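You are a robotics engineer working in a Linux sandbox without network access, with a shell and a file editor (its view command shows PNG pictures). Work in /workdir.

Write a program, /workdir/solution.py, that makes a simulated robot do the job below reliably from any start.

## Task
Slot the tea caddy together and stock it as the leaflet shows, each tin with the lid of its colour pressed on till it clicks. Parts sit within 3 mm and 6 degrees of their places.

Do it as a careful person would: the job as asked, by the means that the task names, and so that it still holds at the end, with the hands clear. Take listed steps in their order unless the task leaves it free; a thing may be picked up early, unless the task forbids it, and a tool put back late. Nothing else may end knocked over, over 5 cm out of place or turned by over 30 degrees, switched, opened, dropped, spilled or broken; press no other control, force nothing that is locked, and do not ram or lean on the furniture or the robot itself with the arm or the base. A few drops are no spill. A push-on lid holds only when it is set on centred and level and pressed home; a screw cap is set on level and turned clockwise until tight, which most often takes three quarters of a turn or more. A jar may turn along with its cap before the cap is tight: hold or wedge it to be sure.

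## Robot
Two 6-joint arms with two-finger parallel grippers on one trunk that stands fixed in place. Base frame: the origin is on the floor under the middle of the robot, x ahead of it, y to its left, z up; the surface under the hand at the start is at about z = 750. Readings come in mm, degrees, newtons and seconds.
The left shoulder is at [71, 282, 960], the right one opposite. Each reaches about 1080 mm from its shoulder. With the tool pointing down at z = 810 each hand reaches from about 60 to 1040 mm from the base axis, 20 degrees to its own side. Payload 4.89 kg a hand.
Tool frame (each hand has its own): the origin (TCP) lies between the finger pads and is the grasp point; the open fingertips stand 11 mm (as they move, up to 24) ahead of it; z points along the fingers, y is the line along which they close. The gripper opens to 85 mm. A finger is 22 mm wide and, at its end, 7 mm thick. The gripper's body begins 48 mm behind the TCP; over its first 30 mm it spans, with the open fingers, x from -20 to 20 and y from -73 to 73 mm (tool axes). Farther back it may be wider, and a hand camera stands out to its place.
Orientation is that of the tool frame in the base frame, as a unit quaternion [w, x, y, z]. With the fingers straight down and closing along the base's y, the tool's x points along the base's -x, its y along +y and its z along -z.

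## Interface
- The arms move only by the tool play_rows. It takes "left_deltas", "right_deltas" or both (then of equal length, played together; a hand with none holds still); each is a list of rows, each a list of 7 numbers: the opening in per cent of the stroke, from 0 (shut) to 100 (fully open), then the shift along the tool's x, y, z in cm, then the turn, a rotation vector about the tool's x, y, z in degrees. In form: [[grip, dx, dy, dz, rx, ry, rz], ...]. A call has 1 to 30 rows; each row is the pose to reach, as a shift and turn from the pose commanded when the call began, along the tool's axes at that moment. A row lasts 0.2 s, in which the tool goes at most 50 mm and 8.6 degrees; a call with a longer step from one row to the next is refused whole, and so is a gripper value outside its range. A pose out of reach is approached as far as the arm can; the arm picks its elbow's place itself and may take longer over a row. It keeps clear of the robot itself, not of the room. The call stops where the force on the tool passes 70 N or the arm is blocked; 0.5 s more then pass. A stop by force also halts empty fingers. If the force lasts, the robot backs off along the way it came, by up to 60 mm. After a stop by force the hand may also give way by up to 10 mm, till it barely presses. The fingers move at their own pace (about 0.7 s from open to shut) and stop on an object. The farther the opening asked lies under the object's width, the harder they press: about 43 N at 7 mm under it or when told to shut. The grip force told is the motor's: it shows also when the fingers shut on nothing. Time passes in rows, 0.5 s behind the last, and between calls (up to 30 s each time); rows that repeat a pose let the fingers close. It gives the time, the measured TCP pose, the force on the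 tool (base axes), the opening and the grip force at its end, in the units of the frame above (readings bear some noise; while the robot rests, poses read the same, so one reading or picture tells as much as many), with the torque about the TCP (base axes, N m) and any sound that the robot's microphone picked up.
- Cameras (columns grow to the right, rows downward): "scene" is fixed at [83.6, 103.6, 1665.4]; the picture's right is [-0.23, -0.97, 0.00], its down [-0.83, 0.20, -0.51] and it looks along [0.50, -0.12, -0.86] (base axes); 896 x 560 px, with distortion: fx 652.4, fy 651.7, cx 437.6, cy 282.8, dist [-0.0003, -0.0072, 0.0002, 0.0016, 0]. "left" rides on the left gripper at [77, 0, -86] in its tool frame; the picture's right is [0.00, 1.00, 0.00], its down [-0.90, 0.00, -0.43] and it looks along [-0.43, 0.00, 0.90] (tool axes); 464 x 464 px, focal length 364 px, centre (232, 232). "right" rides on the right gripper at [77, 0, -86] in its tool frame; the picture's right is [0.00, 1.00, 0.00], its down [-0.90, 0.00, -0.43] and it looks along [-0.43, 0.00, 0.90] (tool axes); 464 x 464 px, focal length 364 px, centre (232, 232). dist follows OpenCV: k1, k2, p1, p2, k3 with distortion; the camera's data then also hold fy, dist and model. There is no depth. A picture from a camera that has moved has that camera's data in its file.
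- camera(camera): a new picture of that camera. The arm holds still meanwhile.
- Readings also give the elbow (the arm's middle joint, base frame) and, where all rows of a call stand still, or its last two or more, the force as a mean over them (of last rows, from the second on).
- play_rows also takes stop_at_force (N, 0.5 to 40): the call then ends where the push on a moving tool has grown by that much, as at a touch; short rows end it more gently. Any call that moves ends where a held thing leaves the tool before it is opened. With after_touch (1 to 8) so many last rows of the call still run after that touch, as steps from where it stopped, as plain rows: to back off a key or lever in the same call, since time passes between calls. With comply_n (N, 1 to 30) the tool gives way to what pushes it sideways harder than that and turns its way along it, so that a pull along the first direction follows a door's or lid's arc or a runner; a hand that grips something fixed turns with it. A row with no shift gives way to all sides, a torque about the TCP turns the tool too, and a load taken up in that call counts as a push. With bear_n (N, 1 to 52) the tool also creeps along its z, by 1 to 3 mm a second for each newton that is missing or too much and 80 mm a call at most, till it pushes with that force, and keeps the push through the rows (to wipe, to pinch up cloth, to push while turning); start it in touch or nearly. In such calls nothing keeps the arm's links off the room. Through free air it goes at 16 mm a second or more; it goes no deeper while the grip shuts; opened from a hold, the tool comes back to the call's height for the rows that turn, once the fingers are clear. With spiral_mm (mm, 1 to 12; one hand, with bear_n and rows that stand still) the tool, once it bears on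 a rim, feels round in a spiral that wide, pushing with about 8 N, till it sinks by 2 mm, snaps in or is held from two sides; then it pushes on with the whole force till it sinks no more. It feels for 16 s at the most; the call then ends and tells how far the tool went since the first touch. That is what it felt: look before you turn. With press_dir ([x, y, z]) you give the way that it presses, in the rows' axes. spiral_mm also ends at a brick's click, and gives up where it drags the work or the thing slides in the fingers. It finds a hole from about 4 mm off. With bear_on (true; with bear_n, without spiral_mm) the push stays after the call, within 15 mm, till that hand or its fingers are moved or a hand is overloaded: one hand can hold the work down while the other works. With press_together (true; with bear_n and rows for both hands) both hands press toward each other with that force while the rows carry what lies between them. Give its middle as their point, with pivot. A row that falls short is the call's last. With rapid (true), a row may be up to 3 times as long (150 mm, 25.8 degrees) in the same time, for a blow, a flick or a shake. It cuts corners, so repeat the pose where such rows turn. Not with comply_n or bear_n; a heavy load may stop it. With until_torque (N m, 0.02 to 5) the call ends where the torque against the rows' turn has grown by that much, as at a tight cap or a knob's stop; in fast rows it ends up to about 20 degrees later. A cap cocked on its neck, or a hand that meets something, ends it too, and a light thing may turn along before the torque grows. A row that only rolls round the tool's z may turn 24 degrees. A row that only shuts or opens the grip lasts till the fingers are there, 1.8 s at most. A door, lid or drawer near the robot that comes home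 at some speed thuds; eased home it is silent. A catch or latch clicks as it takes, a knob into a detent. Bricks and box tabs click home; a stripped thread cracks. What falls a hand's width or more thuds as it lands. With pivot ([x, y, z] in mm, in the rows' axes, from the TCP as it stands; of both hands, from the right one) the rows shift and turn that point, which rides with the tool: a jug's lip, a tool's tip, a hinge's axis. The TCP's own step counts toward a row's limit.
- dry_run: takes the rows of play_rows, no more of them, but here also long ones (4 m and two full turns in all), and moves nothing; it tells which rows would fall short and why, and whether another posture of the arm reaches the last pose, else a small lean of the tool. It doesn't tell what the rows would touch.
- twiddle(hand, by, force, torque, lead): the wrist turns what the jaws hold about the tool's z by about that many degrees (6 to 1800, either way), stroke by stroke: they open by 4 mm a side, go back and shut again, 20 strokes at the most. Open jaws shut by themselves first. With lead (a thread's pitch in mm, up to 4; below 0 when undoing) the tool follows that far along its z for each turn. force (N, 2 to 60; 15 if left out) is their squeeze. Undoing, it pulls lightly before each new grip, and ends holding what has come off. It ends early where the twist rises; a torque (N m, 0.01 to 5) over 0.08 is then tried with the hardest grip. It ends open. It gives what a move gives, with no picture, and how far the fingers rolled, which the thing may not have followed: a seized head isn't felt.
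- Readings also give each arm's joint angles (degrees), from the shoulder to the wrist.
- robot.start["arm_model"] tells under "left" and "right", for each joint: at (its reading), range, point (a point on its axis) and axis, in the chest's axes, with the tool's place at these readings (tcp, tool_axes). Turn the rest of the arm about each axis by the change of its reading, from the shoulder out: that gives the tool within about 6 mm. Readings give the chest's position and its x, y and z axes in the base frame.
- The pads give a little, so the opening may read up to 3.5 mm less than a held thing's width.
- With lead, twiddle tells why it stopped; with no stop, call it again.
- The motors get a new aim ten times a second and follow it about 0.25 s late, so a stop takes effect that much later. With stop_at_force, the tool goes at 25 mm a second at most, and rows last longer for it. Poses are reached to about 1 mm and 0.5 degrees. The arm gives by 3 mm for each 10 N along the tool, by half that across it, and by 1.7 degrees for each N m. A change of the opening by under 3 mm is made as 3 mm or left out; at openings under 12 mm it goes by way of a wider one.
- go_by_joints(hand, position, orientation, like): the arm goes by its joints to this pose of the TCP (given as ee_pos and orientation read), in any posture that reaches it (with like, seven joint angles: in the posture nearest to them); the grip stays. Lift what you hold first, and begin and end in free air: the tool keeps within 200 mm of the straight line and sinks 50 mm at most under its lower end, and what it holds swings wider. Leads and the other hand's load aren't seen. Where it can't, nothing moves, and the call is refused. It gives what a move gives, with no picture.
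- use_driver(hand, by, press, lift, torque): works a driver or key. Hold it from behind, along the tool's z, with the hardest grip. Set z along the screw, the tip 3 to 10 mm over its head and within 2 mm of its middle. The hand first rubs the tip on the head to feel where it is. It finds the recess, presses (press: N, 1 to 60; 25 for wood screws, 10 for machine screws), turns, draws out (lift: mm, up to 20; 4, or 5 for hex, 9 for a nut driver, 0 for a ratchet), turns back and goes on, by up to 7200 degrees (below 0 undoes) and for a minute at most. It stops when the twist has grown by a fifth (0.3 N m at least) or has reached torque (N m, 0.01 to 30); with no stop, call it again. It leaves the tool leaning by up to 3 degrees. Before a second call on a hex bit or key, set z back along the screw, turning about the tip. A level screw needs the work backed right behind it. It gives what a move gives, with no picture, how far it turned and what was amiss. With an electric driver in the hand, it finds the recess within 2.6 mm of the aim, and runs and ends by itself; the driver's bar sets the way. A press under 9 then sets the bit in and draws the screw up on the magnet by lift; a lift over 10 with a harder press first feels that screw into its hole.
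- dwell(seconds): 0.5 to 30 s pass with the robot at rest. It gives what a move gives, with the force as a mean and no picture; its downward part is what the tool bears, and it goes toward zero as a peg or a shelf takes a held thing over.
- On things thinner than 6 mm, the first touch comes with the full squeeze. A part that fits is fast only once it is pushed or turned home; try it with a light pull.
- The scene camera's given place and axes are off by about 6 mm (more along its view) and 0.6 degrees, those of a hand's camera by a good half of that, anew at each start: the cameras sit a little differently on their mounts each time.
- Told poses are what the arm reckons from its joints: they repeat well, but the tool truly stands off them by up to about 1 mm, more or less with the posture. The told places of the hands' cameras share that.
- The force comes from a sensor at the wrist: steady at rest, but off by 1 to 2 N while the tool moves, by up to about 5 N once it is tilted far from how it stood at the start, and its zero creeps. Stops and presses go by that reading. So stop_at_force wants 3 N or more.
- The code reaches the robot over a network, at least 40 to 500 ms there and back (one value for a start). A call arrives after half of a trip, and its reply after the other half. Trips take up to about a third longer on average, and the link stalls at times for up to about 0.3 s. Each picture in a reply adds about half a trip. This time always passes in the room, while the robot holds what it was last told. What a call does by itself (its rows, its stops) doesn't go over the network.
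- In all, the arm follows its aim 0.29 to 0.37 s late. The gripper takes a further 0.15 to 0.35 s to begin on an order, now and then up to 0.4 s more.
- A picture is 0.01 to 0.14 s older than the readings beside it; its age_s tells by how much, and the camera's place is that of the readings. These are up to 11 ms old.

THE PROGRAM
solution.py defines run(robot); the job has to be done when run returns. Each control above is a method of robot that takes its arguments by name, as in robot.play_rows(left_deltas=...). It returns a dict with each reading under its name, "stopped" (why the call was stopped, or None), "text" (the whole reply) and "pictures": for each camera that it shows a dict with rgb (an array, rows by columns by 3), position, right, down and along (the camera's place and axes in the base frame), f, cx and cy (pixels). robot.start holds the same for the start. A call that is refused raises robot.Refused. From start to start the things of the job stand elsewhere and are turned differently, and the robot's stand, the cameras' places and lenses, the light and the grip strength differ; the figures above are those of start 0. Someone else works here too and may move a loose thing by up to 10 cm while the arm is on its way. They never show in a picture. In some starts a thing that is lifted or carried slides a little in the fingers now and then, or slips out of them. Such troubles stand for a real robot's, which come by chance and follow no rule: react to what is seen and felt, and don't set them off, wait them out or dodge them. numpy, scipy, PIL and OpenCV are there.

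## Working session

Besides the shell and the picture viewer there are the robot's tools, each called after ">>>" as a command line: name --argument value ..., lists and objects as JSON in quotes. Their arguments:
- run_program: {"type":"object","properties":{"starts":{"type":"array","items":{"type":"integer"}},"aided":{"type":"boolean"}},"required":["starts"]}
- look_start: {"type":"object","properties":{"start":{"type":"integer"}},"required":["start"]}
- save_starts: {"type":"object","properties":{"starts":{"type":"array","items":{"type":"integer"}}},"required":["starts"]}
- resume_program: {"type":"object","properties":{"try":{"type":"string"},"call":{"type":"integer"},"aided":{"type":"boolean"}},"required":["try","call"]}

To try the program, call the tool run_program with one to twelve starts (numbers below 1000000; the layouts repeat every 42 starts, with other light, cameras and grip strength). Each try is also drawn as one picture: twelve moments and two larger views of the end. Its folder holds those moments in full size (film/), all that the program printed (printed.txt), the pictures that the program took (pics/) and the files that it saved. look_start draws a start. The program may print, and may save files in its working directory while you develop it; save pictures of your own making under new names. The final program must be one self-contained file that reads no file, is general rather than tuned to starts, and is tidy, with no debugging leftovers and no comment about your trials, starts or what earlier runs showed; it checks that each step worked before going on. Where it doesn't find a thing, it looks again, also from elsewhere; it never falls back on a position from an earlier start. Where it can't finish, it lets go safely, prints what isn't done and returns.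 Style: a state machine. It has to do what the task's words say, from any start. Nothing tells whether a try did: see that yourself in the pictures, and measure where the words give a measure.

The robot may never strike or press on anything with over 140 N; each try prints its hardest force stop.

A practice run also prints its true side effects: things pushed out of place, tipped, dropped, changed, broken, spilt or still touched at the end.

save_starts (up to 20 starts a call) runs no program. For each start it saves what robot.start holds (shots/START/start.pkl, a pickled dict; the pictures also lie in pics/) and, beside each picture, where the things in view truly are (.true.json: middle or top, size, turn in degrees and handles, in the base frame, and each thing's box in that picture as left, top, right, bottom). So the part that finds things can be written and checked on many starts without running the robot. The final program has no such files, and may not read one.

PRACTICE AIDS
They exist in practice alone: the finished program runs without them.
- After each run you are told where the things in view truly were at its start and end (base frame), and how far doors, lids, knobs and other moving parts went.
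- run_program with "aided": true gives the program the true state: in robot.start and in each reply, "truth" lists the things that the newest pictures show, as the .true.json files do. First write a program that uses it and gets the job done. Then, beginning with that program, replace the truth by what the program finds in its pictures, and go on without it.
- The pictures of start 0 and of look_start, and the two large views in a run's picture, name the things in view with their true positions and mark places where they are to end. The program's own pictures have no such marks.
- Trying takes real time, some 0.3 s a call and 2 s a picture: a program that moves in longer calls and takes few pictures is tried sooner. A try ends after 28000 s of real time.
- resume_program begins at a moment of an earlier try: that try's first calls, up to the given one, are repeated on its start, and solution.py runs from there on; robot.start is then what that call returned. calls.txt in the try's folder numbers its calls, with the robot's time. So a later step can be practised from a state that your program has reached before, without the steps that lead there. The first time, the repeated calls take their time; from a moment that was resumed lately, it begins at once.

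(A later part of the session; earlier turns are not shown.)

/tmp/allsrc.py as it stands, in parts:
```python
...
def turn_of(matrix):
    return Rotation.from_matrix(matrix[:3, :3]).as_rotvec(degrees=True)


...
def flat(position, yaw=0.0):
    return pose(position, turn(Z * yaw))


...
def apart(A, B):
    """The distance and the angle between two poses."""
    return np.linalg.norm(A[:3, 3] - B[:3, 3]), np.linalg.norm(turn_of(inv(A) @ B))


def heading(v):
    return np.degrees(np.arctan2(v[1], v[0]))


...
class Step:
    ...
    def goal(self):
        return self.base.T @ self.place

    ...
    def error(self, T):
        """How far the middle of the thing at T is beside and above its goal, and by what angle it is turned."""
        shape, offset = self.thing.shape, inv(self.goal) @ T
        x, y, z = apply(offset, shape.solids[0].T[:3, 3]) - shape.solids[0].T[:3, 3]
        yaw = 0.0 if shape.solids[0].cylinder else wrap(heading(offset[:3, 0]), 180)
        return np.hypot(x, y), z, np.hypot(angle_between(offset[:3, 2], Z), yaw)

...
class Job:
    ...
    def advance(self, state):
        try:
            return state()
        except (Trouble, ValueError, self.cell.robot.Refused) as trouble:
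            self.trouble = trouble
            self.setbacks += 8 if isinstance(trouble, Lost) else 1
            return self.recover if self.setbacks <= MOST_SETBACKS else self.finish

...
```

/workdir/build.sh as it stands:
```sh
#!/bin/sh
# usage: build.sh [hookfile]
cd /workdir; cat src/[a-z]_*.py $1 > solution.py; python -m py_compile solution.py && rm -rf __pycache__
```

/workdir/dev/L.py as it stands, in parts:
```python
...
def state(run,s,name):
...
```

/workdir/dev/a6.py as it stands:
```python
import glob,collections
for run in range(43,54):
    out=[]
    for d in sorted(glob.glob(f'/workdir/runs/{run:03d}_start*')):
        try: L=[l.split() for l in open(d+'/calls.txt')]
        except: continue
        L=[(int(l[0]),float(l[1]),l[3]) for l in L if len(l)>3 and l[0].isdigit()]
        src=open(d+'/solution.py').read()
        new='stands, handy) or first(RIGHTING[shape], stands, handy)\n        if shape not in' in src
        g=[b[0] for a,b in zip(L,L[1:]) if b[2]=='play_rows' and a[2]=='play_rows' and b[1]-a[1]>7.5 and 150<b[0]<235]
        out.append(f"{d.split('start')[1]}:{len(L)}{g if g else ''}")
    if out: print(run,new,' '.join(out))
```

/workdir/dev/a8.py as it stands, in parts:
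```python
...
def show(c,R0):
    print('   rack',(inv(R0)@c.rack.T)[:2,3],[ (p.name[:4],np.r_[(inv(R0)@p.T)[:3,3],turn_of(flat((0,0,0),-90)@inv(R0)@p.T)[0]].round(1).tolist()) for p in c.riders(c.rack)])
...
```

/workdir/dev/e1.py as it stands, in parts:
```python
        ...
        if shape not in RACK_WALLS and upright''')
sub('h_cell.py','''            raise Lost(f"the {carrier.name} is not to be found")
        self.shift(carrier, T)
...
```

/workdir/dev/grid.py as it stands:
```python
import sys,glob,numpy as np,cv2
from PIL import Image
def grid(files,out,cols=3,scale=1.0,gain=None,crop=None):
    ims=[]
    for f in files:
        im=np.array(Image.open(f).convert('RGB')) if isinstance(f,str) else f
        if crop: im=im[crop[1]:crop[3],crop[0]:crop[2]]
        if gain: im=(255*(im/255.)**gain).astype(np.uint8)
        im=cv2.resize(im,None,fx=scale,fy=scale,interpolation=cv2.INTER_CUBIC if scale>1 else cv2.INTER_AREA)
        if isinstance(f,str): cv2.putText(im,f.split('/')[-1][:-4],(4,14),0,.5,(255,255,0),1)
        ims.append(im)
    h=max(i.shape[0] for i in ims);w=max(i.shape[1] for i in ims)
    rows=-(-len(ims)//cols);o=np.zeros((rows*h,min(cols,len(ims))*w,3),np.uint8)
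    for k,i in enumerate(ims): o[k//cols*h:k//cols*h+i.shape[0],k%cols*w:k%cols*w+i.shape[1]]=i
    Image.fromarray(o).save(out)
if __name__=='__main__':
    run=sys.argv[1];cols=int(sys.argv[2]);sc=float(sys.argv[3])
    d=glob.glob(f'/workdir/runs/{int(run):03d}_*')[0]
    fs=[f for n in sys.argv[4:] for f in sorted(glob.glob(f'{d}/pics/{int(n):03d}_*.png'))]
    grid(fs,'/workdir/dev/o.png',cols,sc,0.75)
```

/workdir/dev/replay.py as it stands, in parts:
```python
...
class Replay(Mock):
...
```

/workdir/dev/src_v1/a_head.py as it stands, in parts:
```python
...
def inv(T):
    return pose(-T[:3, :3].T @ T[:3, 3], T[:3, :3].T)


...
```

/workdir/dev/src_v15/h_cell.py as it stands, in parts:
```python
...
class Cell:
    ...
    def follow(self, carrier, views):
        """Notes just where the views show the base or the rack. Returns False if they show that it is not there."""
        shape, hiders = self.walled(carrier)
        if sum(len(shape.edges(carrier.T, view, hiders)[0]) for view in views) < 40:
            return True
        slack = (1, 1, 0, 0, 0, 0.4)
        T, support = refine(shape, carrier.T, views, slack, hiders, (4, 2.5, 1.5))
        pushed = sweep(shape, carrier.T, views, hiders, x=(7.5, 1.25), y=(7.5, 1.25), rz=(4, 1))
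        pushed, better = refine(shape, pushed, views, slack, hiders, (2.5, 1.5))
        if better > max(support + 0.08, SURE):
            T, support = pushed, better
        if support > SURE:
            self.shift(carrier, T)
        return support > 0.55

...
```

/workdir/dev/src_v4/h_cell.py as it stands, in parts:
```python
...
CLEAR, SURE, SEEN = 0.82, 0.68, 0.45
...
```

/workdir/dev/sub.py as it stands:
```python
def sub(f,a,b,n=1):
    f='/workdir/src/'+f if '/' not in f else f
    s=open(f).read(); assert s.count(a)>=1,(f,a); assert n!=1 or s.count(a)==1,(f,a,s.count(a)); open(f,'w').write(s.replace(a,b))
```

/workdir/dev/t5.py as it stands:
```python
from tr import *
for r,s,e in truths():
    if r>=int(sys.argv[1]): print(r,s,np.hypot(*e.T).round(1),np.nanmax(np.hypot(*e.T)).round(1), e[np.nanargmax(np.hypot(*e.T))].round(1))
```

View /workdir/dev/o.png

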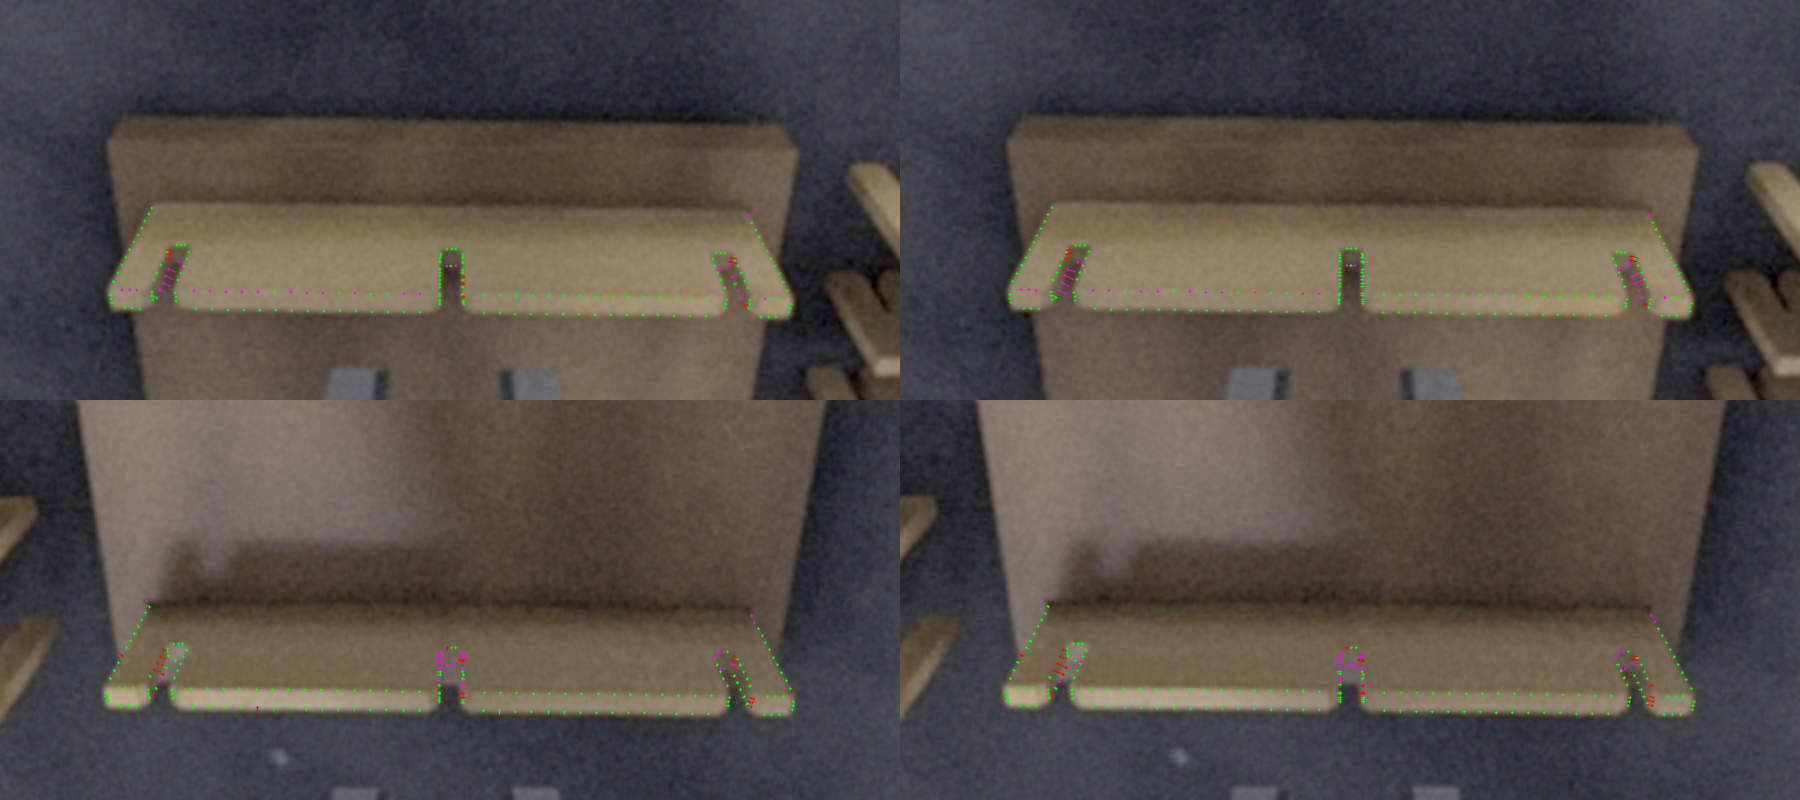

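```bash
cd /workdir/dev; cat > b2.py <<'E'
from L import *
from replay import Replay
j=state(0,0,'/workdir/dev/lay_371.pkl');c=j.cell
R=Replay(55,371);R.files=[f for f in R.files if int(f.split('/')[-1][:3])>=85]
c.robot=R
for a in c.arms: a.robot=R;a.note_offset=lambda p:None;a.aim=a.tool;a.parked=True
B0=c.base.T.copy();st=j.steps[0];G0=st.goal.copy()
def rel(T): 
    D=inv(G0)@T
    if D[0,0]<0: D=D@flat((0,0,0),180)
    return np.r_[D[:3,3],turn_of(D)].round(1)
def wrapm(o,name,show):
    f=getattr(o,name)
    def g(*a,**k):
        r=f(*a,**k);show(a,r);return r
    setattr(o,name,g)
wrapm(c,'follow',lambda a,r:print('    follow',a[0].name,r,(inv(B0)@a[0].T)[:2,3],round(heading((inv(B0)@a[0].T)[:3,0]),2),'goal',rel(st.goal)) if a[0] is c.base else None)
wrapm(c,'relocate',lambda a,r:print('    relocate',a[1].name))
wrapm(c,'fit',lambda a,r:print('    fit',a[0].name,rel(r[0]),round(r[1],2),np.round(st.error(r[0]),1)))
wrapm(c,'fit_level',lambda a,r:print('    fit_level',a[0].name,rel(a[1]),'->',rel(r[0]),round(r[1],2),np.round(st.error(r[0]),1)))
pr=R.play_rows
def play(**k):
    r=pr(**k)
    if r['left_opening']<1: r['left_opening']=R.r['left_opening']=4.0
    return r
R.play_rows=play
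s=j.next_step
for i in range(int(sys.argv[1])):
    print(s.__name__,R.files[0].split('/')[-1][:3],j.thing and j.thing.name,j.trouble,flush=True)
    s=j.advance(s)
    if st.done: print('done');break
E
timeout 300 python b2.py 32
```

```text
next_step 085 None None
sight 085 short wall None
    fit short wall [ 226.7 -191.7   -1.7    0.3   -0.2    1.3] 0.83 [296.9  -1.7   1.3]
choose 087 short wall None
pick 087 short wall None
    fit_level short wall [ 226.7 -191.7   -1.7    0.3   -0.2    1.3] -> [ 227.1 -191.2   -1.7    0.3   -0.2    1.3] 0.83 [296.9  -1.7   1.4]
    fit short wall [ 226.8 -191.9   -0.9   -0.5   -0.1    1.3] 0.81 [296.9  -0.9   1.3]
carry 093 short wall None
    follow base True [-0.88  0.17] 0.01 goal [ 0.2  0.9  0.  -0.   0.   0. ]
insert 105 short wall None
release 105 short wall None
check 105 short wall None
    follow base True [-7.16 -0.43] 0.09 goal [-0.6  7.2  0.   0.   0.   0.1]
    fit_level short wall [-0.6  7.2  0.   0.   0.   0.1] -> [-1.1  7.   0.   0.  -0.   0.1] 0.12 [0.5 0.  0. ]
    fit short wall [-1.   0.4  0.6 -0.2 -0.1  0.2] 0.82 [6.7 0.6 0.3]
    follow base True [-7.16  0.02] 0.16 goal [-0.3  7.2  0.   0.   0.   0.2]
    fit_level short wall [-0.3  7.2  0.   0.   0.   0.2] -> [-0.7  6.2 -0.   0.  -0.   0.2] 0.26 [ 1.1 -0.   0. ]
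    fit short wall [-0.8  0.6  0.4  0.2 -0.1  0. ] 0.78 [6.6 0.4 0.3]
next_step 112 short wall the short wall does not sit in its place
sight 112 short wall the short wall does not sit in its place
    follow base True [-7.15 -0.18] 0.18 goal [-0.5  7.2  0.   0.   0.   0.2]
    fit short wall [-1.   0.3  0.8 -0.3 -0.1  0.3] 0.8 [6.7 0.8 0.4]
    follow base True [-7.1  -0.04] 0.17 goal [-0.3  7.1  0.   0.   0.   0.2]
    fit short wall [-0.9  0.5  0.3  0.2  0.   0.1] 0.79 [6.7 0.3 0.2]
choose 119 short wall the short wall does not sit in its place
pick 119 short wall the short wall does not sit in its place
    fit_level short wall [-0.9  0.5  0.3  0.2  0.   0.1] -> [-1.   1.1  0.3  0.2  0.   0.1] 0.91 [6.1 0.3 0.2]
    fit short wall [-0.8  1.9  0.   1.3 -0.1  0. ] 0.75 [5.8 0.  1.3]
carry 125 short wall the short wall does not sit in its place
    follow base True [-1.66 -0.38] 0.05 goal [-0.5  1.7  0.   0.   0.   0. ]
insert 136 short wall the short wall does not sit in its place
release 136 short wall the short wall does not sit in its place
check 136 short wall the short wall does not sit in its place
    follow base True [-7.87 -0.49] 0.23 goal [-0.9  7.9  0.   0.   0.   0.2]
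    fit_level short wall [-0.9  7.9  0.   0.   0.   0.2] -> [-1.5  7.9 -0.  -0.  -0.   0.2] 0.1 [ 0.6 -0.   0. ]
    fit short wall [-1.5  0.6  0.6 -0.3 -0.1  0.3] 0.86 [7.1 0.6 0.3]
    follow base True [-7.87 -0.38] 0.28 goal [-0.9  7.9  0.   0.   0.   0.3]
    fit_level short wall [-0.9  7.9  0.   0.   0.   0.3] -> [-1.4  6.7 -0.   0.  -0.   0.3] 0.22 [ 1.3 -0.   0. ]
    fit short wall [-1.5  0.8  0.3  0.1  0.   0.1] 0.82 [7.1 0.3 0.2]
next_step 143 short wall the short wall does not sit in its place
sight 143 short wall the short wall does not sit in its place
    follow base True [-7.96 -0.69] 0.26 goal [-1.2  8.   0.   0.   0.   0.3]
    fit short wall [-1.8  0.7  0.5 -0.2 -0.2  0.3] 0.88 [7.2 0.5 0.3]
choose 145 short wall the short wall does not sit in its place
pick 145 short wall the short wall does not sit in its place
    fit_level short wall [-1.8  0.7  0.5 -0.2 -0.2  0.3] -> [-1.6  0.3  0.5 -0.2 -0.2  0.3] 0.84 [7.6 0.5 0.3]
    fit short wall [-1.7  0.9 -0.1  0.4 -0.2  0.3] 0.87 [ 7.3 -0.1  0.5]
carry 151 short wall the short wall does not sit in its place
    follow base True [-0.98 -0.6 ] 0.22 goal [-1.   1.   0.   0.   0.   0.2]
insert 162 short wall the short wall does not sit in its place
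release 162 short wall the short wall does not sit in its place
check 162 short wall the short wall does not sit in its place
    follow base True [-8.25  0.12] -0.02 goal [ 0.1  8.2  0.   0.   0.  -0. ]
    fit_level short wall [ 0.1  8.2  0.   0.   0.  -0. ] -> [ 0.2  8.2 -0.   0.   0.  -0. ] 0.16 [ 0.1 -0.   0. ]
    fit short wall [ 0.4  1.1  0.7 -0.3 -0.   0. ] 0.79 [7.  0.7 0.3]
    follow base True [-8.24  0.23] -0.02 goal [ 0.3  8.2  0.   0.   0.  -0. ]
    fit_level short wall [ 0.3  8.2  0.   0.   0.  -0. ] -> [ 0.5  7.  -0.   0.  -0.  -0. ] 0.2 [ 1.2 -0.   0. ]
    fit short wall [ 0.6  1.2  0.1  0.3  0.  -0.1] 0.81 [7.2 0.1 0.3]
next_step 169 short wall the short wall does not sit in its place
sight 169 short wall the short wall does not sit in its place
    follow base True [-8.11  0.21] 0.02 goal [0.2 8.1 0.  0.  0.  0. ]
    fit short wall [ 0.5  0.9  0.3 -0.  -0.1  0.1] 0.81 [7.2 0.3 0.1]
    follow base True [-8.1  0.2] -0.03 goal [ 0.2  8.1  0.   0.   0.  -0. ]
    fit short wall [ 0.5  1.   0.1  0.3  0.  -0.1] 0.81 [7.2 0.1 0.3]
choose 176 short wall the short wall does not sit in its place
pick 176 short wall the short wall does not sit in its place
    fit_level short wall [ 0.5  1.   0.1  0.3  0.  -0.1] -> [0.5 1.5 0.1 0.3 0.  0. ] 0.95 [6.7 0.1 0.3]
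    fit short wall [ 0.5  1.3 -0.1  0.2  0.1 -0. ] 0.78 [ 6.9 -0.1  0.2]
carry 181 short wall the short wall does not sit in its place
    follow base True [-1.69  0.05] -0.0 goal [ 0.1  1.7  0.   0.   0.  -0. ]
insert 192 short wall the short wall does not sit in its place
release 192 short wall the short wall does not sit in its place
check 192 short wall the short wall does not sit in its place
    follow base True [-1.68 -0.62] 0.19 goal [-1.   1.7  0.   0.   0.   0.2]
    fit_level short wall [-1.   1.7  0.   0.   0.   0.2] -> [-1.3  1.5  0.   0.  -0.   0.2] 0.79 [0.4 0.  0. ]
    fit short wall [-1.2  1.4  0.5 -0.3 -0.2  0.3] 0.78 [0.4 0.5 0.4]
done
```

```bash
cd /workdir/dev; cat > e2.py <<'E'
from sub import sub
sub('h_cell.py','''        """Notes just where the views show the base or the rack. Returns False if they show that it is not there."""
''','''        """Notes just where the views show the base or the rack. Returns False if they leave doubt that it is there.

        A longer shift counts as doubt, since in a slanted view a lower edge may pass for the upper one."""
''')
sub('h_cell.py','''        if better > max(support + 0.08, SURE):
            T, support = pushed, better
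''','''        if better > max(support + 0.08, SURE):
            if max(apart(carrier.T, pushed)) > 2.8:
                return False
            T, support = pushed, better
''')
E
python e2.py; timeout 100 python b2.py 9 2>&1 | tail -12; cat >> truth.txt <<'E'
55 361 566 -116 516 -70 465 -24 415 22 444 -97 490 -47 537 3 464 23 514 -23 564 -69 417 -26 395 -52 467 -74 444 -97 517 -119
55 370 611 -35 562 11 512 58 463 105 490 -15 537 34 583 84 512 107 561 59 610 13 465 56 441 31 514 8 491 -15 563 -37
55 372 597 137 548 184 499 232 451 279 476 159 524 208 572 257 500 279 549 232 597 185 452 231 428 206 500 183 476 159 549 136
55 373 654 67 608 117 561 167 515 216 535 95 584 142 634 188 562 215 610 164 656 114 513 167 488 144 560 119 535 95 606 69
55 374 656 64 605 109 554 154 503 199 535 80 579 132 623 183 551 202 603 159 654 112 506 152 484 125 557 106 534 81 609 61
55 337 591 -8 542 39 493 87 444 134 470 14 517 63 564 112 492 135 541 87 590 39 444 86 421 62 493 37 470 14 542 -9
55 338 520 143 472 191 424 240 376 288 400 167 448 215 496 264 424 288 471 240 520 192 376 240 351 216 424 192 400 167 472 143
55 368 576 131 529 180 482 229 435 278 457 157 506 204 555 252 483 278 530 228 578 180 434 231 410 206 481 181 457 157 528 132
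55 375 632 38 582 84 531 130 481 175 510 56 556 107 602 157 530 177 581 131 630 85 483 127 460 102 533 81 510 57 583 36
55 376 581 -16 533 32 485 80 436 128 460 8 508 56 556 105 485 128 533 79 582 32 436 80 413 55 485 31 461 6 533 -16
55 377 640 -1 592 47 543 94 495 142 520 22 568 70 615 119 544 142 593 95 641 46 495 94 471 71 544 45 521 21 592 -2
E
python t5.py 55; sed -i 's/range(43,54)/range(55,56)/' a6.py; python a6.py
```

```text
    fit_level short wall [ 226.7 -191.7   -1.7    0.3   -0.2    1.3] -> [ 227.1 -191.2   -1.7    0.3   -0.2    1.3] 0.83 [296.9  -1.7   1.4]
    fit short wall [ 226.8 -191.9   -0.9   -0.5   -0.1    1.3] 0.81 [296.9  -0.9   1.3]
carry 093 short wall None
    follow base True [-0.88  0.17] 0.01 goal [ 0.2  0.9  0.  -0.   0.   0. ]
insert 105 short wall None
release 105 short wall None
check 105 short wall None
    follow base False [-0.88  0.17] 0.01 goal [ 0.2  0.9  0.  -0.   0.   0. ]
    relocate base
    fit_level short wall [-0.3  0.4  0.   0.   0.   0.2] -> [-1.   0.3  0.   0.  -0.   0.2] 0.81 [0.7 0.  0. ]
    fit short wall [-1.   0.3  0.4 -0.2 -0.1  0.2] 0.82 [0.8 0.4 0.2]
done
55 361 [1.2 1.2 1.2 0.3 1.1 2.  0.5 1.1] 2.0 [ 1.  -1.7]
55 370 [1.6 0.9 0.5 1.1 0.8 1.9 0.8 0.2] 1.9 [ 1.6 -1. ]
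55 372 [1.4 1.4 0.7 0.6 0.8 0.7 0.5 0.3] 1.4 [1.2 0.7]
55 373 [0.9 1.2 1.3 1.2 1.  0.7 0.4 0.2] 1.3 [ 1.1 -0.7]
55 374 [0.5 2.3 1.2 1.3 0.7 0.1 0.8 0.9] 2.3 [-0.2  2.3]
55 337 [0.3 0.5 1.3 0.8 0.7 1.7 0.1 0.7] 1.7 [ 0.6 -1.6]
55 338 [0.4 1.2 0.7 0.4 0.9 0.6 0.4 0.3] 1.2 [-1.2 -0.4]
55 368 [1.  0.2 1.2 1.1 0.5 0.3 0.4 0.4] 1.2 [-0.3  1.2]
55 375 [1.3 2.1 1.3 0.3 0.2 0.7 0.9 0.8] 2.1 [2.  0.6]
55 376 [0.9 1.4 1.4 0.2 1.1 1.1 1.9 0.3] 1.9 [ 1.7 -1. ]
55 377 [1.2 1.6 1.5 0.3 1.5 1.2 1.4 0.6] 1.6 [0.9 1.3]
55 False 337:439 338:416 361:492 368:480 370:577 371:347 372:542 373:507 374:506 375:484 376:497 377:473
```

```bash
cd /workdir; ./build.sh; python -c "import solution"; awk 'length>130' solution.py | wc -l; cp -r src dev/src_v16; for s in 413 420 423 424 425 429 431 433 436 439 441; do ls -d runs/*_start$s shots/$s 2>/dev/null; done; echo checked
```

```text
0
checked
```

>>> run_program --starts '[371,413,420,423,424,425,429,431,433,436,439,441]'

```text
start 371: the program ran to its end; ended at 1767 s after 667 calls; force stops 0; side effects: none; picture: runs/057_start371/film.png
truly, at the start (base frame, mm): caddy base middle [560.0, -44.0, 760.0], turned -46.0 degrees; short wall middle [714.0, 120.0, 785.0], turned 45.0 degrees; short wall middle [738.0, 96.0, 785.0], turned 45.0 degrees; short wall middle [762.0, 72.0, 785.0], turned 45.0 degrees; short wall middle [786.0, 48.0, 785.0], turned 45.0 degrees; long wall middle [690.0, 144.0, 780.0], turned 45.0 degrees; long wall middle [666.0, 168.0, 780.0], turned 45.0 degrees; tall wall middle [642.0, 192.0, 810.0], turned 45.0 degrees; green tea tin middle [795.0, -209.0, 793.0], turned -45.0 degrees; red tea tin middle [865.0, -293.0, 793.0], turned 64.0 degrees; yellow tea tin middle [649.0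, -294.0, 793.0], turned -36.0 degrees; white pot middle [899.0, 19.0, 794.0], turned -179.0 degrees; white name clip middle [829.0, -380.0, 755.0], turned 29.0 degrees; brown pot middle [857.0, -62.0, 797.0], turned -112.0 degrees; brown name clip middle [510.0, -177.0, 760.0], turned 161.0 degrees; blue pot middle [965.0, -272.0, 794.0], turned -19.0 degrees
truly, at the end (base frame, mm): caddy base middle [560.0, -44.0, 760.0], turned -46.0 degrees; short wall middle [631.0, -118.0, 787.0], turned 44.0 degrees; short wall middle [584.0, -69.0, 787.0], turned 44.0 degrees; short wall middle [537.0, -19.0, 787.0], turned 44.0 degrees; short wall middle [490.0, 30.0, 787.0], turned 44.0 degrees; long wall middle [512.0, -91.0, 792.0], turned 134.0 degrees; long wall middle [560.0, -44.0, 792.0], turned 134.0 degrees; tall wall middle [610.0, 3.0, 822.0], turned 134.0 degrees; green tea tin middle [540.0, 29.0, 807.0], turned 33.0 degrees; red tea tin middle [587.0, -20.0, 807.0], turned -177.0 degrees; yellow tea tin middle [633.0, -71.0, 807.0], turned 38.0 degrees; white pot middle [489.0, -18.0, 814.0], turned -120.0 degrees; white name clip middle [464.0, -42.0, 807.0], turned -46.0 degrees; brown pot middle [536.0, -69.0, 814.0], turned -54.0 degrees; brown name clip middle [511.0, -91.0, 807.0], turned -46.0 degrees; blue pot middle [584.0, -118.0, 814.0], turned 133.0 degrees
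The caddy is put together and stocked.

start 413: the program ran to its end; ended at 1637 s after 652 calls; force stops 0; side effects: none; picture: runs/057_start413/film.png
truly, at the start (base frame, mm): caddy base middle [560.0, -44.0, 760.0], turned -46.0 degrees; short wall middle [714.0, 120.0, 785.0], turned 45.0 degrees; short wall middle [738.0, 96.0, 785.0], turned 45.0 degrees; short wall middle [762.0, 72.0, 785.0], turned 45.0 degrees; short wall middle [786.0, 48.0, 785.0], turned 45.0 degrees; long wall middle [690.0, 144.0, 780.0], turned 45.0 degrees; long wall middle [666.0, 168.0, 780.0], turned 45.0 degrees; tall wall middle [642.0, 192.0, 810.0], turned 45.0 degrees; green tea tin middle [795.0, -209.0, 793.0], turned -45.0 degrees; red tea tin middle [865.0, -293.0, 793.0], turned 64.0 degrees; yellow tea tin middle [649.0, -294.0, 793.0], turned -36.0 degrees; white pot middle [899.0, 19.0, 794.0], turned -179.0 degrees; white name clip middle [829.0, -380.0, 755.0], turned 29.0 degrees; brown pot middle [857.0, -62.0, 797.0], turned -112.0 degrees; brown name clip middle [510.0, -177.0, 760.0], turned 161.0 degrees; blue pot middle [965.0, -272.0, 794.0], turned -19.0 degrees
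truly, at the end (base frame, mm): caddy base middle [559.0, -45.0, 760.0], turned -46.0 degrees; short wall middle [630.0, -119.0, 787.0], turned 44.0 degrees; short wall middle [583.0, -70.0, 787.0], turned 44.0 degrees; short wall middle [535.0, -21.0, 787.0], turned 44.0 degrees; short wall middle [488.0, 28.0, 787.0], turned 44.0 degrees; long wall middle [510.0, -92.0, 792.0], turned 134.0 degrees; long wall middle [559.0, -45.0, 792.0], turned 134.0 degrees; tall wall middle [608.0, 2.0, 822.0], turned 134.0 degrees; green tea tin middle [537.0, 27.0, 807.0], turned 55.0 degrees; red tea tin middle [584.0, -21.0, 807.0], turned -178.0 degrees; yellow tea tin middle [631.0, -72.0, 807.0], turned 38.0 degrees; white pot middle [487.0, -20.0, 814.0], turned -120.0 degrees; white name clip middle [464.0, -44.0, 807.0], turned 134.0 degrees; brown pot middle [535.0, -68.0, 814.0], turned 10.0 degrees; brown name clip middle [511.0, -93.0, 807.0], turned 134.0 degrees; blue pot middle [583.0, -118.0, 814.0], turned 101.0 degrees
The caddy is put together and stocked.

start 420: the program ran to its end; ended at 1100 s after 529 calls; force stops 0; side effects: none; picture: runs/057_start420/film.png
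truly, at the start (base frame, mm): caddy base middle [447.0, 103.0, 760.0], turned -50.0 degrees; short wall middle [643.0, 262.0, 785.0], turned 45.0 degrees; short wall middle [668.0, 238.0, 785.0], turned 45.0 degrees; short wall middle [692.0, 214.0, 785.0], turned 45.0 degrees; short wall middle [716.0, 189.0, 785.0], turned 45.0 degrees; long wall middle [619.0, 286.0, 780.0], turned 45.0 degrees; long wall middle [595.0, 310.0, 780.0], turned 45.0 degrees; tall wall middle [571.0, 334.0, 810.0], turned 45.0 degrees; green tea tin middle [714.0, -70.0, 793.0], turned -44.0 degrees; red tea tin middle [828.0, -173.0, 790.0], turned -58.0 degrees; yellow tea tin middle [653.0, -11.0, 793.0], turned -44.0 degrees; white pot middle [901.0, 123.0, 794.0], turned 40.0 degrees; white name clip middle [572.0, -199.0, 755.0], turned -84.0 degrees; brown pot middle [725.0, -303.0, 794.0], turned -48.0 degrees; brown name clip middle [870.0, -28.0, 764.0], turned 27.0 degrees; blue pot middle [649.0, -141.0, 800.0], turned 117.0 degrees
truly, at the end (base frame, mm): caddy base middle [446.0, 103.0, 760.0], turned -50.0 degrees; short wall middle [512.0, 24.0, 787.0], turned 40.0 degrees; short wall middle [468.0, 76.0, 787.0], turned 40.0 degrees; short wall middle [424.0, 129.0, 787.0], turned 40.0 degrees; short wall middle [381.0, 181.0, 787.0], turned 40.0 degrees; long wall middle [394.0, 59.0, 792.0], turned 130.0 degrees; long wall middle [446.0, 102.0, 792.0], turned 130.0 degrees; tall wall middle [498.0, 146.0, 822.0], turned 130.0 degrees; green tea tin middle [429.0, 175.0, 807.0], turned -34.0 degrees; red tea tin middle [471.0, 124.0, 807.0], turned 42.0 degrees; yellow tea tin middle [516.0, 72.0, 807.0], turned -79.0 degrees; white pot middle [377.0,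 133.0, 814.0], turned 34.0 degrees; white name clip middle [351.0, 111.0, 807.0], turned -50.0 degrees; brown pot middle [421.0, 79.0, 814.0], turned 52.0 degrees; brown name clip middle [395.0, 59.0, 807.0], turned -50.0 degrees; blue pot middle [464.0, 28.0, 814.0], turned 127.0 degrees
The caddy is put together and stocked.

start 423: the program ran to its end; ended at 1300 s after 496 calls; force stops 0; side effects: none; picture: runs/057_start423/film.png
truly, at the start (base frame, mm): caddy base middle [480.0, 70.0, 760.0], turned -37.0 degrees; short wall middle [679.0, 226.0, 785.0], turned 45.0 degrees; short wall middle [703.0, 202.0, 785.0], turned 45.0 degrees; short wall middle [727.0, 178.0, 785.0], turned 45.0 degrees; short wall middle [751.0, 154.0, 785.0], turned 45.0 degrees; long wall middle [655.0, 250.0, 780.0], turned 45.0 degrees; long wall middle [631.0, 274.0, 780.0], turned 45.0 degrees; tall wall middle [607.0, 298.0, 810.0], turned 45.0 degrees; green tea tin middle [752.0, -93.0, 793.0], turned -47.0 degrees; red tea tin middle [803.0, -292.0, 787.0], turned 27.0 degrees; yellow tea tin middle [912.0, -192.0, 787.0], turned -140.0 degrees; white pot middle [617.0, -72.0, 800.0], turned -133.0 degrees; white name clip middle [638.0, -250.0, 758.0], turned -10.0 degrees; brown pot middle [816.0, 92.0, 794.0], turned -70.0 degrees; brown name clip middle [715.0, -26.0, 766.0], turned -33.0 degrees; blue pot middle [776.0, -17.0, 800.0], turned 44.0 degrees
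truly, at the end (base frame, mm): caddy base middle [480.0, 69.0, 760.0], turned -37.0 degrees; short wall middle [561.0, 6.0, 787.0], turned 53.0 degrees; short wall middle [507.0, 48.0, 787.0], turned 53.0 degrees; short wall middle [453.0, 89.0, 787.0], turned 53.0 degrees; short wall middle [398.0, 130.0, 787.0], turned 53.0 degrees; long wall middle [438.0, 14.0, 792.0], turned 143.0 degrees; long wall middle [480.0, 68.0, 792.0], turned 143.0 degrees; tall wall middle [521.0, 122.0, 822.0], turned -37.0 degrees; green tea tin middle [447.0, 136.0, 807.0], turned -40.0 degrees; red tea tin middle [501.0, 95.0, 807.0], turned 155.0 degrees; yellow tea tin middle [555.0, 54.0, 807.0], turned -29.0 degrees; white pot middle [405.0, 82.0, 814.0], turned -155.0 degrees; white name clip middle [385.0, 54.0, 807.0], turned 143.0 degrees; brown pot middle [459.0, 40.0, 814.0], turned -47.0 degrees; brown name clip middle [438.0, 14.0, 807.0], turned -37.0 degrees; blue pot middle [513.0, 0.0, 814.0], turned 36.0 degrees
The caddy is put together and stocked.

start 424: the program ran to its end; ended at 1068 s after 467 calls; force stops 0; side effects: none; picture: runs/057_start424/film.png
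truly, at the start (base frame, mm): caddy base middle [474.0, 92.0, 760.0], turned -45.0 degrees; short wall middle [643.0, 262.0, 785.0], turned 45.0 degrees; short wall middle [668.0, 238.0, 785.0], turned 45.0 degrees; short wall middle [692.0, 214.0, 785.0], turned 45.0 degrees; short wall middle [716.0, 189.0, 785.0], turned 45.0 degrees; long wall middle [619.0, 286.0, 780.0], turned 45.0 degrees; long wall middle [595.0, 310.0, 780.0], turned 45.0 degrees; tall wall middle [571.0, 334.0, 810.0], turned 45.0 degrees; green tea tin middle [725.0, -67.0, 793.0], turned -45.0 degrees; red tea tin middle [817.0, -9.0, 793.0], turned -33.0 degrees; yellow tea tin middle [660.0, 4.0, 793.0], turned 84.0 degrees; white pot middle [983.0, 40.0, 794.0], turned -34.0 degrees; white name clip middle [623.0, -238.0, 755.0], turned -169.0 degrees; brown pot middle [850.0, 147.0, 794.0], turned 139.0 degrees; brown name clip middle [590.0, 153.0, 760.0], turned -169.0 degrees; blue pot middle [725.0, 53.0, 800.0], turned -45.0 degrees
truly, at the end (base frame, mm): caddy base middle [475.0, 92.0, 760.0], turned -45.0 degrees; short wall middle [547.0, 20.0, 787.0], turned 45.0 degrees; short wall middle [499.0, 68.0, 787.0], turned 45.0 degrees; short wall middle [451.0, 117.0, 787.0], turned 45.0 degrees; short wall middle [403.0, 165.0, 787.0], turned 45.0 degrees; long wall middle [427.0, 44.0, 792.0], turned 135.0 degrees; long wall middle [475.0, 93.0, 792.0], turned 135.0 degrees; tall wall middle [523.0, 140.0, 822.0], turned 135.0 degrees; green tea tin middle [452.0, 165.0, 807.0], turned -46.0 degrees; red tea tin middle [499.0, 116.0, 807.0], turned -108.0 degrees; yellow tea tin middle [548.0, 68.0, 807.0], turned 9.0 degrees; white pot middle [402.0, 116.0, 814.0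], turned -19.0 degrees; white name clip middle [380.0, 92.0, 807.0], turned 135.0 degrees; brown pot middle [451.0, 69.0, 814.0], turned 124.0 degrees; brown name clip middle [427.0, 44.0, 807.0], turned 135.0 degrees; blue pot middle [498.0, 20.0, 814.0], turned -45.0 degrees
The caddy is put together and stocked.

start 425: the program ran to its end; ended at 1395 s after 571 calls; force stops 0; side effects: none; picture: runs/057_start425/film.png
truly, at the start (base frame, mm): caddy base middle [500.0, 87.0, 760.0], turned -42.0 degrees; short wall middle [688.0, 233.0, 785.0], turned 46.0 degrees; short wall middle [712.0, 209.0, 785.0], turned 46.0 degrees; short wall middle [737.0, 185.0, 785.0], turned 46.0 degrees; short wall middle [761.0, 162.0, 785.0], turned 46.0 degrees; long wall middle [664.0, 257.0, 780.0], turned 46.0 degrees; long wall middle [640.0, 280.0, 780.0], turned 46.0 degrees; tall wall middle [615.0, 304.0, 810.0], turned 46.0 degrees; green tea tin middle [760.0, -103.0, 793.0], turned -45.0 degrees; red tea tin middle [873.0, -212.0, 787.0], turned 158.0 degrees; yellow tea tin middle [549.0, -161.0, 790.0], turned 36.0 degrees; white pot middle [774.0, -233.0, 800.0], turned 105.0 degrees; white name clip middle [869.0, 49.0, 760.0], turned -125.0 degrees; brown pot middle [967.0, 24.0, 794.0], turned 61.0 degrees; brown name clip middle [628.0, -230.0, 755.0], turned 143.0 degrees; blue pot middle [871.0, 165.0, 794.0], turned -13.0 degrees
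truly, at the end (base frame, mm): caddy base middle [499.0, 87.0, 760.0], turned -41.0 degrees; short wall middle [576.0, 20.0, 787.0], turned 48.0 degrees; short wall middle [525.0, 65.0, 787.0], turned 49.0 degrees; short wall middle [474.0, 110.0, 787.0], turned 49.0 degrees; short wall middle [423.0, 155.0, 787.0], turned 48.0 degrees; long wall middle [454.0, 37.0, 792.0], turned 139.0 degrees; long wall middle [499.0, 88.0, 792.0], turned -42.0 degrees; tall wall middle [544.0, 138.0, 822.0], turned -41.0 degrees; green tea tin middle [472.0, 158.0, 807.0], turned -44.0 degrees; red tea tin middle [524.0, 113.0, 807.0], turned -64.0 degrees; yellow tea tin middle [574.0, 67.0, 807.0], turned 25.0 degrees; white pot middle [426.0, 106.0, 814.0], turned -16.0 degrees; white name clip middle [403.0, 83.0, 807.0], turned -41.0 degrees; brown pot middle [477.0, 61.0, 814.0], turned 170.0 degrees; brown name clip middle [453.0, 37.0, 807.0], turned -42.0 degrees; blue pot middle [528.0, 17.0, 814.0], turned 6.0 degrees
The caddy is put together and stocked.

start 429: the program ran to its end; ended at 993 s after 474 calls; force stops 0; side effects: none; picture: runs/057_start429/film.png
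truly, at the start (base frame, mm): caddy base middle [474.0, 21.0, 760.0], turned -45.0 degrees; short wall middle [643.0, 191.0, 785.0], turned 45.0 degrees; short wall middle [668.0, 167.0, 785.0], turned 45.0 degrees; short wall middle [692.0, 143.0, 785.0], turned 45.0 degrees; short wall middle [716.0, 119.0, 785.0], turned 45.0 degrees; long wall middle [619.0, 215.0, 780.0], turned 45.0 degrees; long wall middle [595.0, 239.0, 780.0], turned 45.0 degrees; tall wall middle [571.0, 263.0, 810.0], turned 45.0 degrees; green tea tin middle [725.0, -138.0, 793.0], turned -45.0 degrees; red tea tin middle [821.0, -285.0, 787.0], turned -62.0 degrees; yellow tea tin middle [952.0, -56.0, 787.0], turned -112.0 degrees; white pot middle [786.0, -202.0, 800.0], turned 57.0 degrees; white name clip middle [499.0, -168.0, 755.0], turned 56.0 degrees; brown pot middle [899.0, 82.0, 794.0], turned 26.0 degrees; brown name clip middle [436.0, -132.0, 760.0], turned -65.0 degrees; blue pot middle [761.0, -44.0, 800.0], turned -16.0 degrees
truly, at the end (base frame, mm): caddy base middle [473.0, 21.0, 760.0], turned -45.0 degrees; short wall middle [546.0, -51.0, 787.0], turned 45.0 degrees; short wall middle [498.0, -3.0, 787.0], turned 45.0 degrees; short wall middle [449.0, 44.0, 787.0], turned 45.0 degrees; short wall middle [401.0, 92.0, 787.0], turned 45.0 degrees; long wall middle [426.0, -28.0, 792.0], turned 135.0 degrees; long wall middle [474.0, 21.0, 792.0], turned -45.0 degrees; tall wall middle [522.0, 69.0, 822.0], turned -44.0 degrees; green tea tin middle [449.0, 93.0, 807.0], turned -74.0 degrees; red tea tin middle [497.0, 43.0, 807.0], turned 57.0 degrees; yellow tea tin middle [546.0, -5.0, 807.0], turned -22.0 degrees; white pot middle [401.0, 44.0,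 814.0], turned -2.0 degrees; white name clip middle [377.0, 20.0, 807.0], turned -44.0 degrees; brown pot middle [450.0, -4.0, 814.0], turned 71.0 degrees; brown name clip middle [426.0, -28.0, 807.0], turned 136.0 degrees; blue pot middle [498.0, -52.0, 814.0], turned -1.0 degrees
The caddy is put together and stocked.

start 431: the program ran to its end; ended at 914 s after 427 calls; force stops 0; side effects: none; picture: runs/057_start431/film.png
truly, at the start (base frame, mm): caddy base middle [452.0, 172.0, 760.0], turned -39.0 degrees; short wall middle [643.0, 332.0, 785.0], turned 45.0 degrees; short wall middle [668.0, 308.0, 785.0], turned 45.0 degrees; short wall middle [692.0, 284.0, 785.0], turned 45.0 degrees; short wall middle [716.0, 260.0, 785.0], turned 45.0 degrees; long wall middle [619.0, 356.0, 780.0], turned 45.0 degrees; long wall middle [595.0, 380.0, 780.0], turned 45.0 degrees; tall wall middle [571.0, 404.0, 810.0], turned 45.0 degrees; green tea tin middle [725.0, 4.0, 793.0], turned -45.0 degrees; red tea tin middle [705.0, -234.0, 790.0], turned -102.0 degrees; yellow tea tin middle [665.0, 64.0, 793.0], turned -45.0 degrees; white pot middle [899.0, -42.0, 794.0], turned -105.0 degrees; white name clip middle [583.0, 235.0, 760.0], turned -61.0 degrees; brown pot middle [932.0, 129.0, 794.0], turned -88.0 degrees; brown name clip middle [648.0, -127.0, 766.0], turned 162.0 degrees; blue pot middle [692.0, 136.0, 800.0], turned -55.0 degrees
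truly, at the end (base frame, mm): caddy base middle [452.0, 173.0, 760.0], turned -39.0 degrees; short wall middle [532.0, 109.0, 787.0], turned 51.0 degrees; short wall middle [479.0, 152.0, 787.0], turned 51.0 degrees; short wall middle [426.0, 194.0, 787.0], turned 51.0 degrees; short wall middle [373.0, 236.0, 787.0], turned 51.0 degrees; long wall middle [410.0, 119.0, 792.0], turned -39.0 degrees; long wall middle [453.0, 173.0, 792.0], turned -39.0 degrees; tall wall middle [495.0, 226.0, 822.0], turned -38.0 degrees; green tea tin middle [421.0, 241.0, 807.0], turned -44.0 degrees; red tea tin middle [474.0, 198.0, 807.0], turned 49.0 degrees; yellow tea tin middle [527.0, 156.0, 807.0], turned -69.0 degrees; white pot middle [378.0, 188.0, 814.0], turned -69.0 degrees; white name clip middle [358.0, 161.0, 807.0], turned 141.0 degrees; brown pot middle [432.0, 146.0, 814.0], turned -21.0 degrees; brown name clip middle [410.0, 120.0, 807.0], turned 141.0 degrees; blue pot middle [484.0, 103.0, 814.0], turned -34.0 degrees
The caddy is put together and stocked.

start 433: the program ran to its end; ended at 1070 s after 470 calls; force stops 0; side effects: none; picture: runs/057_start433/film.png
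truly, at the start (base frame, mm): caddy base middle [475.0, 55.0, 760.0], turned -49.0 degrees; short wall middle [652.0, 201.0, 785.0], turned 44.0 degrees; short wall middle [676.0, 177.0, 785.0], turned 44.0 degrees; short wall middle [700.0, 153.0, 785.0], turned 44.0 degrees; short wall middle [724.0, 128.0, 785.0], turned 44.0 degrees; long wall middle [628.0, 225.0, 780.0], turned 44.0 degrees; long wall middle [604.0, 250.0, 780.0], turned 44.0 degrees; tall wall middle [581.0, 274.0, 810.0], turned 44.0 degrees; green tea tin middle [725.0, -138.0, 793.0], turned -45.0 degrees; red tea tin middle [750.0, -219.0, 793.0], turned -45.0 degrees; yellow tea tin middle [735.0, 16.0, 793.0], turned -21.0 degrees; white pot middle [834.0, -164.0, 800.0], turned -128.0 degrees; white name clip middle [603.0, -281.0, 755.0], turned -66.0 degrees; brown pot middle [901.0, -49.0, 794.0], turned 13.0 degrees; brown name clip middle [790.0, -93.0, 766.0], turned -171.0 degrees; blue pot middle [826.0, 79.0, 794.0], turned -166.0 degrees
truly, at the end (base frame, mm): caddy base middle [476.0, 55.0, 760.0], turned -50.0 degrees; short wall middle [542.0, -22.0, 787.0], turned 41.0 degrees; short wall middle [498.0, 30.0, 787.0], turned 41.0 degrees; short wall middle [454.0, 82.0, 787.0], turned 41.0 degrees; short wall middle [410.0, 133.0, 787.0], turned 41.0 degrees; long wall middle [424.0, 11.0, 792.0], turned 130.0 degrees; long wall middle [476.0, 56.0, 792.0], turned 131.0 degrees; tall wall middle [528.0, 100.0, 822.0], turned 131.0 degrees; green tea tin middle [458.0, 130.0, 807.0], turned -59.0 degrees; red tea tin middle [501.0, 76.0, 807.0], turned 26.0 degrees; yellow tea tin middle [547.0, 26.0, 807.0], turned -55.0 degrees; white pot middle [406.0, 86.0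, 814.0], turned 155.0 degrees; white name clip middle [381.0, 63.0, 807.0], turned 131.0 degrees; brown pot middle [450.0, 33.0, 814.0], turned 83.0 degrees; brown name clip middle [424.0, 11.0, 807.0], turned 131.0 degrees; blue pot middle [495.0, -18.0, 814.0], turned -155.0 degrees
The caddy is put together and stocked.

start 436: the program ran to its end; ended at 1214 s after 522 calls; force stops 0; side effects: none; picture: runs/057_start436/film.png
truly, at the start (base frame, mm): caddy base middle [504.0, 23.0, 760.0], turned -50.0 degrees; short wall middle [714.0, 191.0, 785.0], turned 45.0 degrees; short wall middle [738.0, 167.0, 785.0], turned 45.0 degrees; short wall middle [762.0, 143.0, 785.0], turned 45.0 degrees; short wall middle [786.0, 119.0, 785.0], turned 45.0 degrees; long wall middle [690.0, 215.0, 780.0], turned 45.0 degrees; long wall middle [666.0, 239.0, 780.0], turned 45.0 degrees; tall wall middle [642.0, 263.0, 810.0], turned 45.0 degrees; green tea tin middle [795.0, -138.0, 793.0], turned -45.0 degrees; red tea tin middle [856.0, -198.0, 793.0], turned -45.0 degrees; yellow tea tin middle [904.0, -134.0, 793.0], turned -141.0 degrees; white pot middle [970.0, 73.0, 794.0], turned -41.0 degrees; white name clip middle [573.0, -185.0, 760.0], turned -175.0 degrees; brown pot middle [976.0, -200.0, 794.0], turned -161.0 degrees; brown name clip middle [681.0, -291.0, 755.0], turned 164.0 degrees; blue pot middle [894.0, -38.0, 797.0], turned -34.0 degrees
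truly, at the end (base frame, mm): caddy base middle [503.0, 22.0, 760.0], turned -50.0 degrees; short wall middle [568.0, -56.0, 787.0], turned 40.0 degrees; short wall middle [525.0, -4.0, 787.0], turned 40.0 degrees; short wall middle [481.0, 48.0, 787.0], turned 40.0 degrees; short wall middle [438.0, 101.0, 787.0], turned 40.0 degrees; long wall middle [450.0, -21.0, 792.0], turned 130.0 degrees; long wall middle [502.0, 22.0, 792.0], turned 130.0 degrees; tall wall middle [555.0, 66.0, 822.0], turned 130.0 degrees; green tea tin middle [485.0, 97.0, 807.0], turned -6.0 degrees; red tea tin middle [529.0, 43.0, 807.0], turned 39.0 degrees; yellow tea tin middle [573.0, -8.0, 807.0], turned -27.0 degrees; white pot middle [433.0, 52.0, 814.0], turned -17.0 degrees; white name clip middle [407.0, 32.0, 807.0], turned 130.0 degrees; brown pot middle [476.0, 0.0, 814.0], turned -62.0 degrees; brown name clip middle [450.0, -21.0, 807.0], turned 129.0 degrees; blue pot middle [521.0, -53.0, 814.0], turned 36.0 degrees
The caddy is put together and stocked.

start 439: the program ran to its end; ended at 1392 s after 568 calls; force stops 0; side effects: none; picture: runs/057_start439/film.png
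truly, at the start (base frame, mm): caddy base middle [501.0, -3.0, 760.0], turned -44.0 degrees; short wall middle [679.0, 156.0, 785.0], turned 45.0 degrees; short wall middle [703.0, 132.0, 785.0], turned 45.0 degrees; short wall middle [727.0, 107.0, 785.0], turned 45.0 degrees; short wall middle [751.0, 83.0, 785.0], turned 45.0 degrees; long wall middle [655.0, 180.0, 780.0], turned 45.0 degrees; long wall middle [631.0, 204.0, 780.0], turned 45.0 degrees; tall wall middle [607.0, 228.0, 810.0], turned 45.0 degrees; green tea tin middle [760.0, -173.0, 793.0], turned -45.0 degrees; red tea tin middle [820.0, -233.0, 793.0], turned -45.0 degrees; yellow tea tin middle [728.0, -92.0, 793.0], turned 19.0 degrees; white pot middle [940.0, -194.0, 798.0], turned -15.0 degrees; white name clip middle [676.0, -359.0, 755.0], turned 149.0 degrees; brown pot middle [892.0, -270.0, 794.0], turned 80.0 degrees; brown name clip middle [1021.0, -85.0, 760.0], turned 123.0 degrees; blue pot middle [880.0, 7.0, 794.0], turned -2.0 degrees
truly, at the end (base frame, mm): caddy base middle [501.0, -3.0, 760.0], turned -44.0 degrees; short wall middle [574.0, -75.0, 787.0], turned 46.0 degrees; short wall middle [526.0, -27.0, 787.0], turned 46.0 degrees; short wall middle [477.0, 20.0, 787.0], turned 46.0 degrees; short wall middle [429.0, 68.0, 787.0], turned 46.0 degrees; long wall middle [454.0, -52.0, 792.0], turned 136.0 degrees; long wall middle [501.0, -3.0, 792.0], turned -45.0 degrees; tall wall middle [549.0, 45.0, 822.0], turned -44.0 degrees; green tea tin middle [478.0, 69.0, 807.0], turned 1.0 degrees; red tea tin middle [526.0, 22.0, 807.0], turned 46.0 degrees; yellow tea tin middle [574.0, -26.0, 807.0], turned 168.0 degrees; white pot middle [428.0, 20.0, 814.0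], turned 45.0 degrees; white name clip middle [405.0, -4.0, 807.0], turned -44.0 degrees; brown pot middle [478.0, -29.0, 814.0], turned -159.0 degrees; brown name clip middle [454.0, -52.0, 807.0], turned 136.0 degrees; blue pot middle [526.0, -75.0, 814.0], turned 74.0 degrees
The caddy is put together and stocked.

start 441: the program ran to its end; ended at 981 s after 467 calls; force stops 0; side effects: none; picture: runs/057_start441/film.png
truly, at the start (base frame, mm): caddy base middle [447.0, 95.0, 760.0], turned -46.0 degrees; short wall middle [637.0, 259.0, 785.0], turned 45.0 degrees; short wall middle [661.0, 235.0, 785.0], turned 45.0 degrees; short wall middle [686.0, 211.0, 785.0], turned 45.0 degrees; short wall middle [710.0, 187.0, 785.0], turned 45.0 degrees; long wall middle [613.0, 282.0, 780.0], turned 45.0 degrees; long wall middle [589.0, 306.0, 780.0], turned 45.0 degrees; tall wall middle [565.0, 330.0, 810.0], turned 45.0 degrees; green tea tin middle [725.0, -67.0, 793.0], turned -45.0 degrees; red tea tin middle [780.0, -208.0, 792.0], turned -17.0 degrees; yellow tea tin middle [656.0, 0.0, 793.0], turned 76.0 degrees; white pot middle [907.0, 104.0, 794.0], turned -172.0 degrees; white name clip middle [861.0, -178.0, 760.0], turned 76.0 degrees; brown pot middle [969.0, 2.0, 794.0], turned 72.0 degrees; brown name clip middle [520.0, -95.0, 766.0], turned 0.0 degrees; blue pot middle [780.0, 64.0, 798.0], turned 47.0 degrees
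truly, at the end (base frame, mm): caddy base middle [446.0, 94.0, 760.0], turned -46.0 degrees; short wall middle [517.0, 20.0, 787.0], turned 44.0 degrees; short wall middle [470.0, 69.0, 787.0], turned 44.0 degrees; short wall middle [423.0, 118.0, 787.0], turned 44.0 degrees; short wall middle [375.0, 167.0, 787.0], turned 44.0 degrees; long wall middle [397.0, 46.0, 792.0], turned 134.0 degrees; long wall middle [446.0, 93.0, 792.0], turned 134.0 degrees; tall wall middle [496.0, 140.0, 822.0], turned 134.0 degrees; green tea tin middle [424.0, 166.0, 807.0], turned -46.0 degrees; red tea tin middle [471.0, 116.0, 807.0], turned 102.0 degrees; yellow tea tin middle [518.0, 67.0, 807.0], turned 45.0 degrees; white pot middle [375.0, 118.0, 814.0], turned -174.0 degrees; white name clip middle [350.0, 95.0, 807.0], turned 134.0 degrees; brown pot middle [422.0, 68.0, 814.0], turned -169.0 degrees; brown name clip middle [397.0, 45.0, 807.0], turned -46.0 degrees; blue pot middle [469.0, 20.0, 814.0], turned 31.0 degrees
The caddy is put together and stocked.
```

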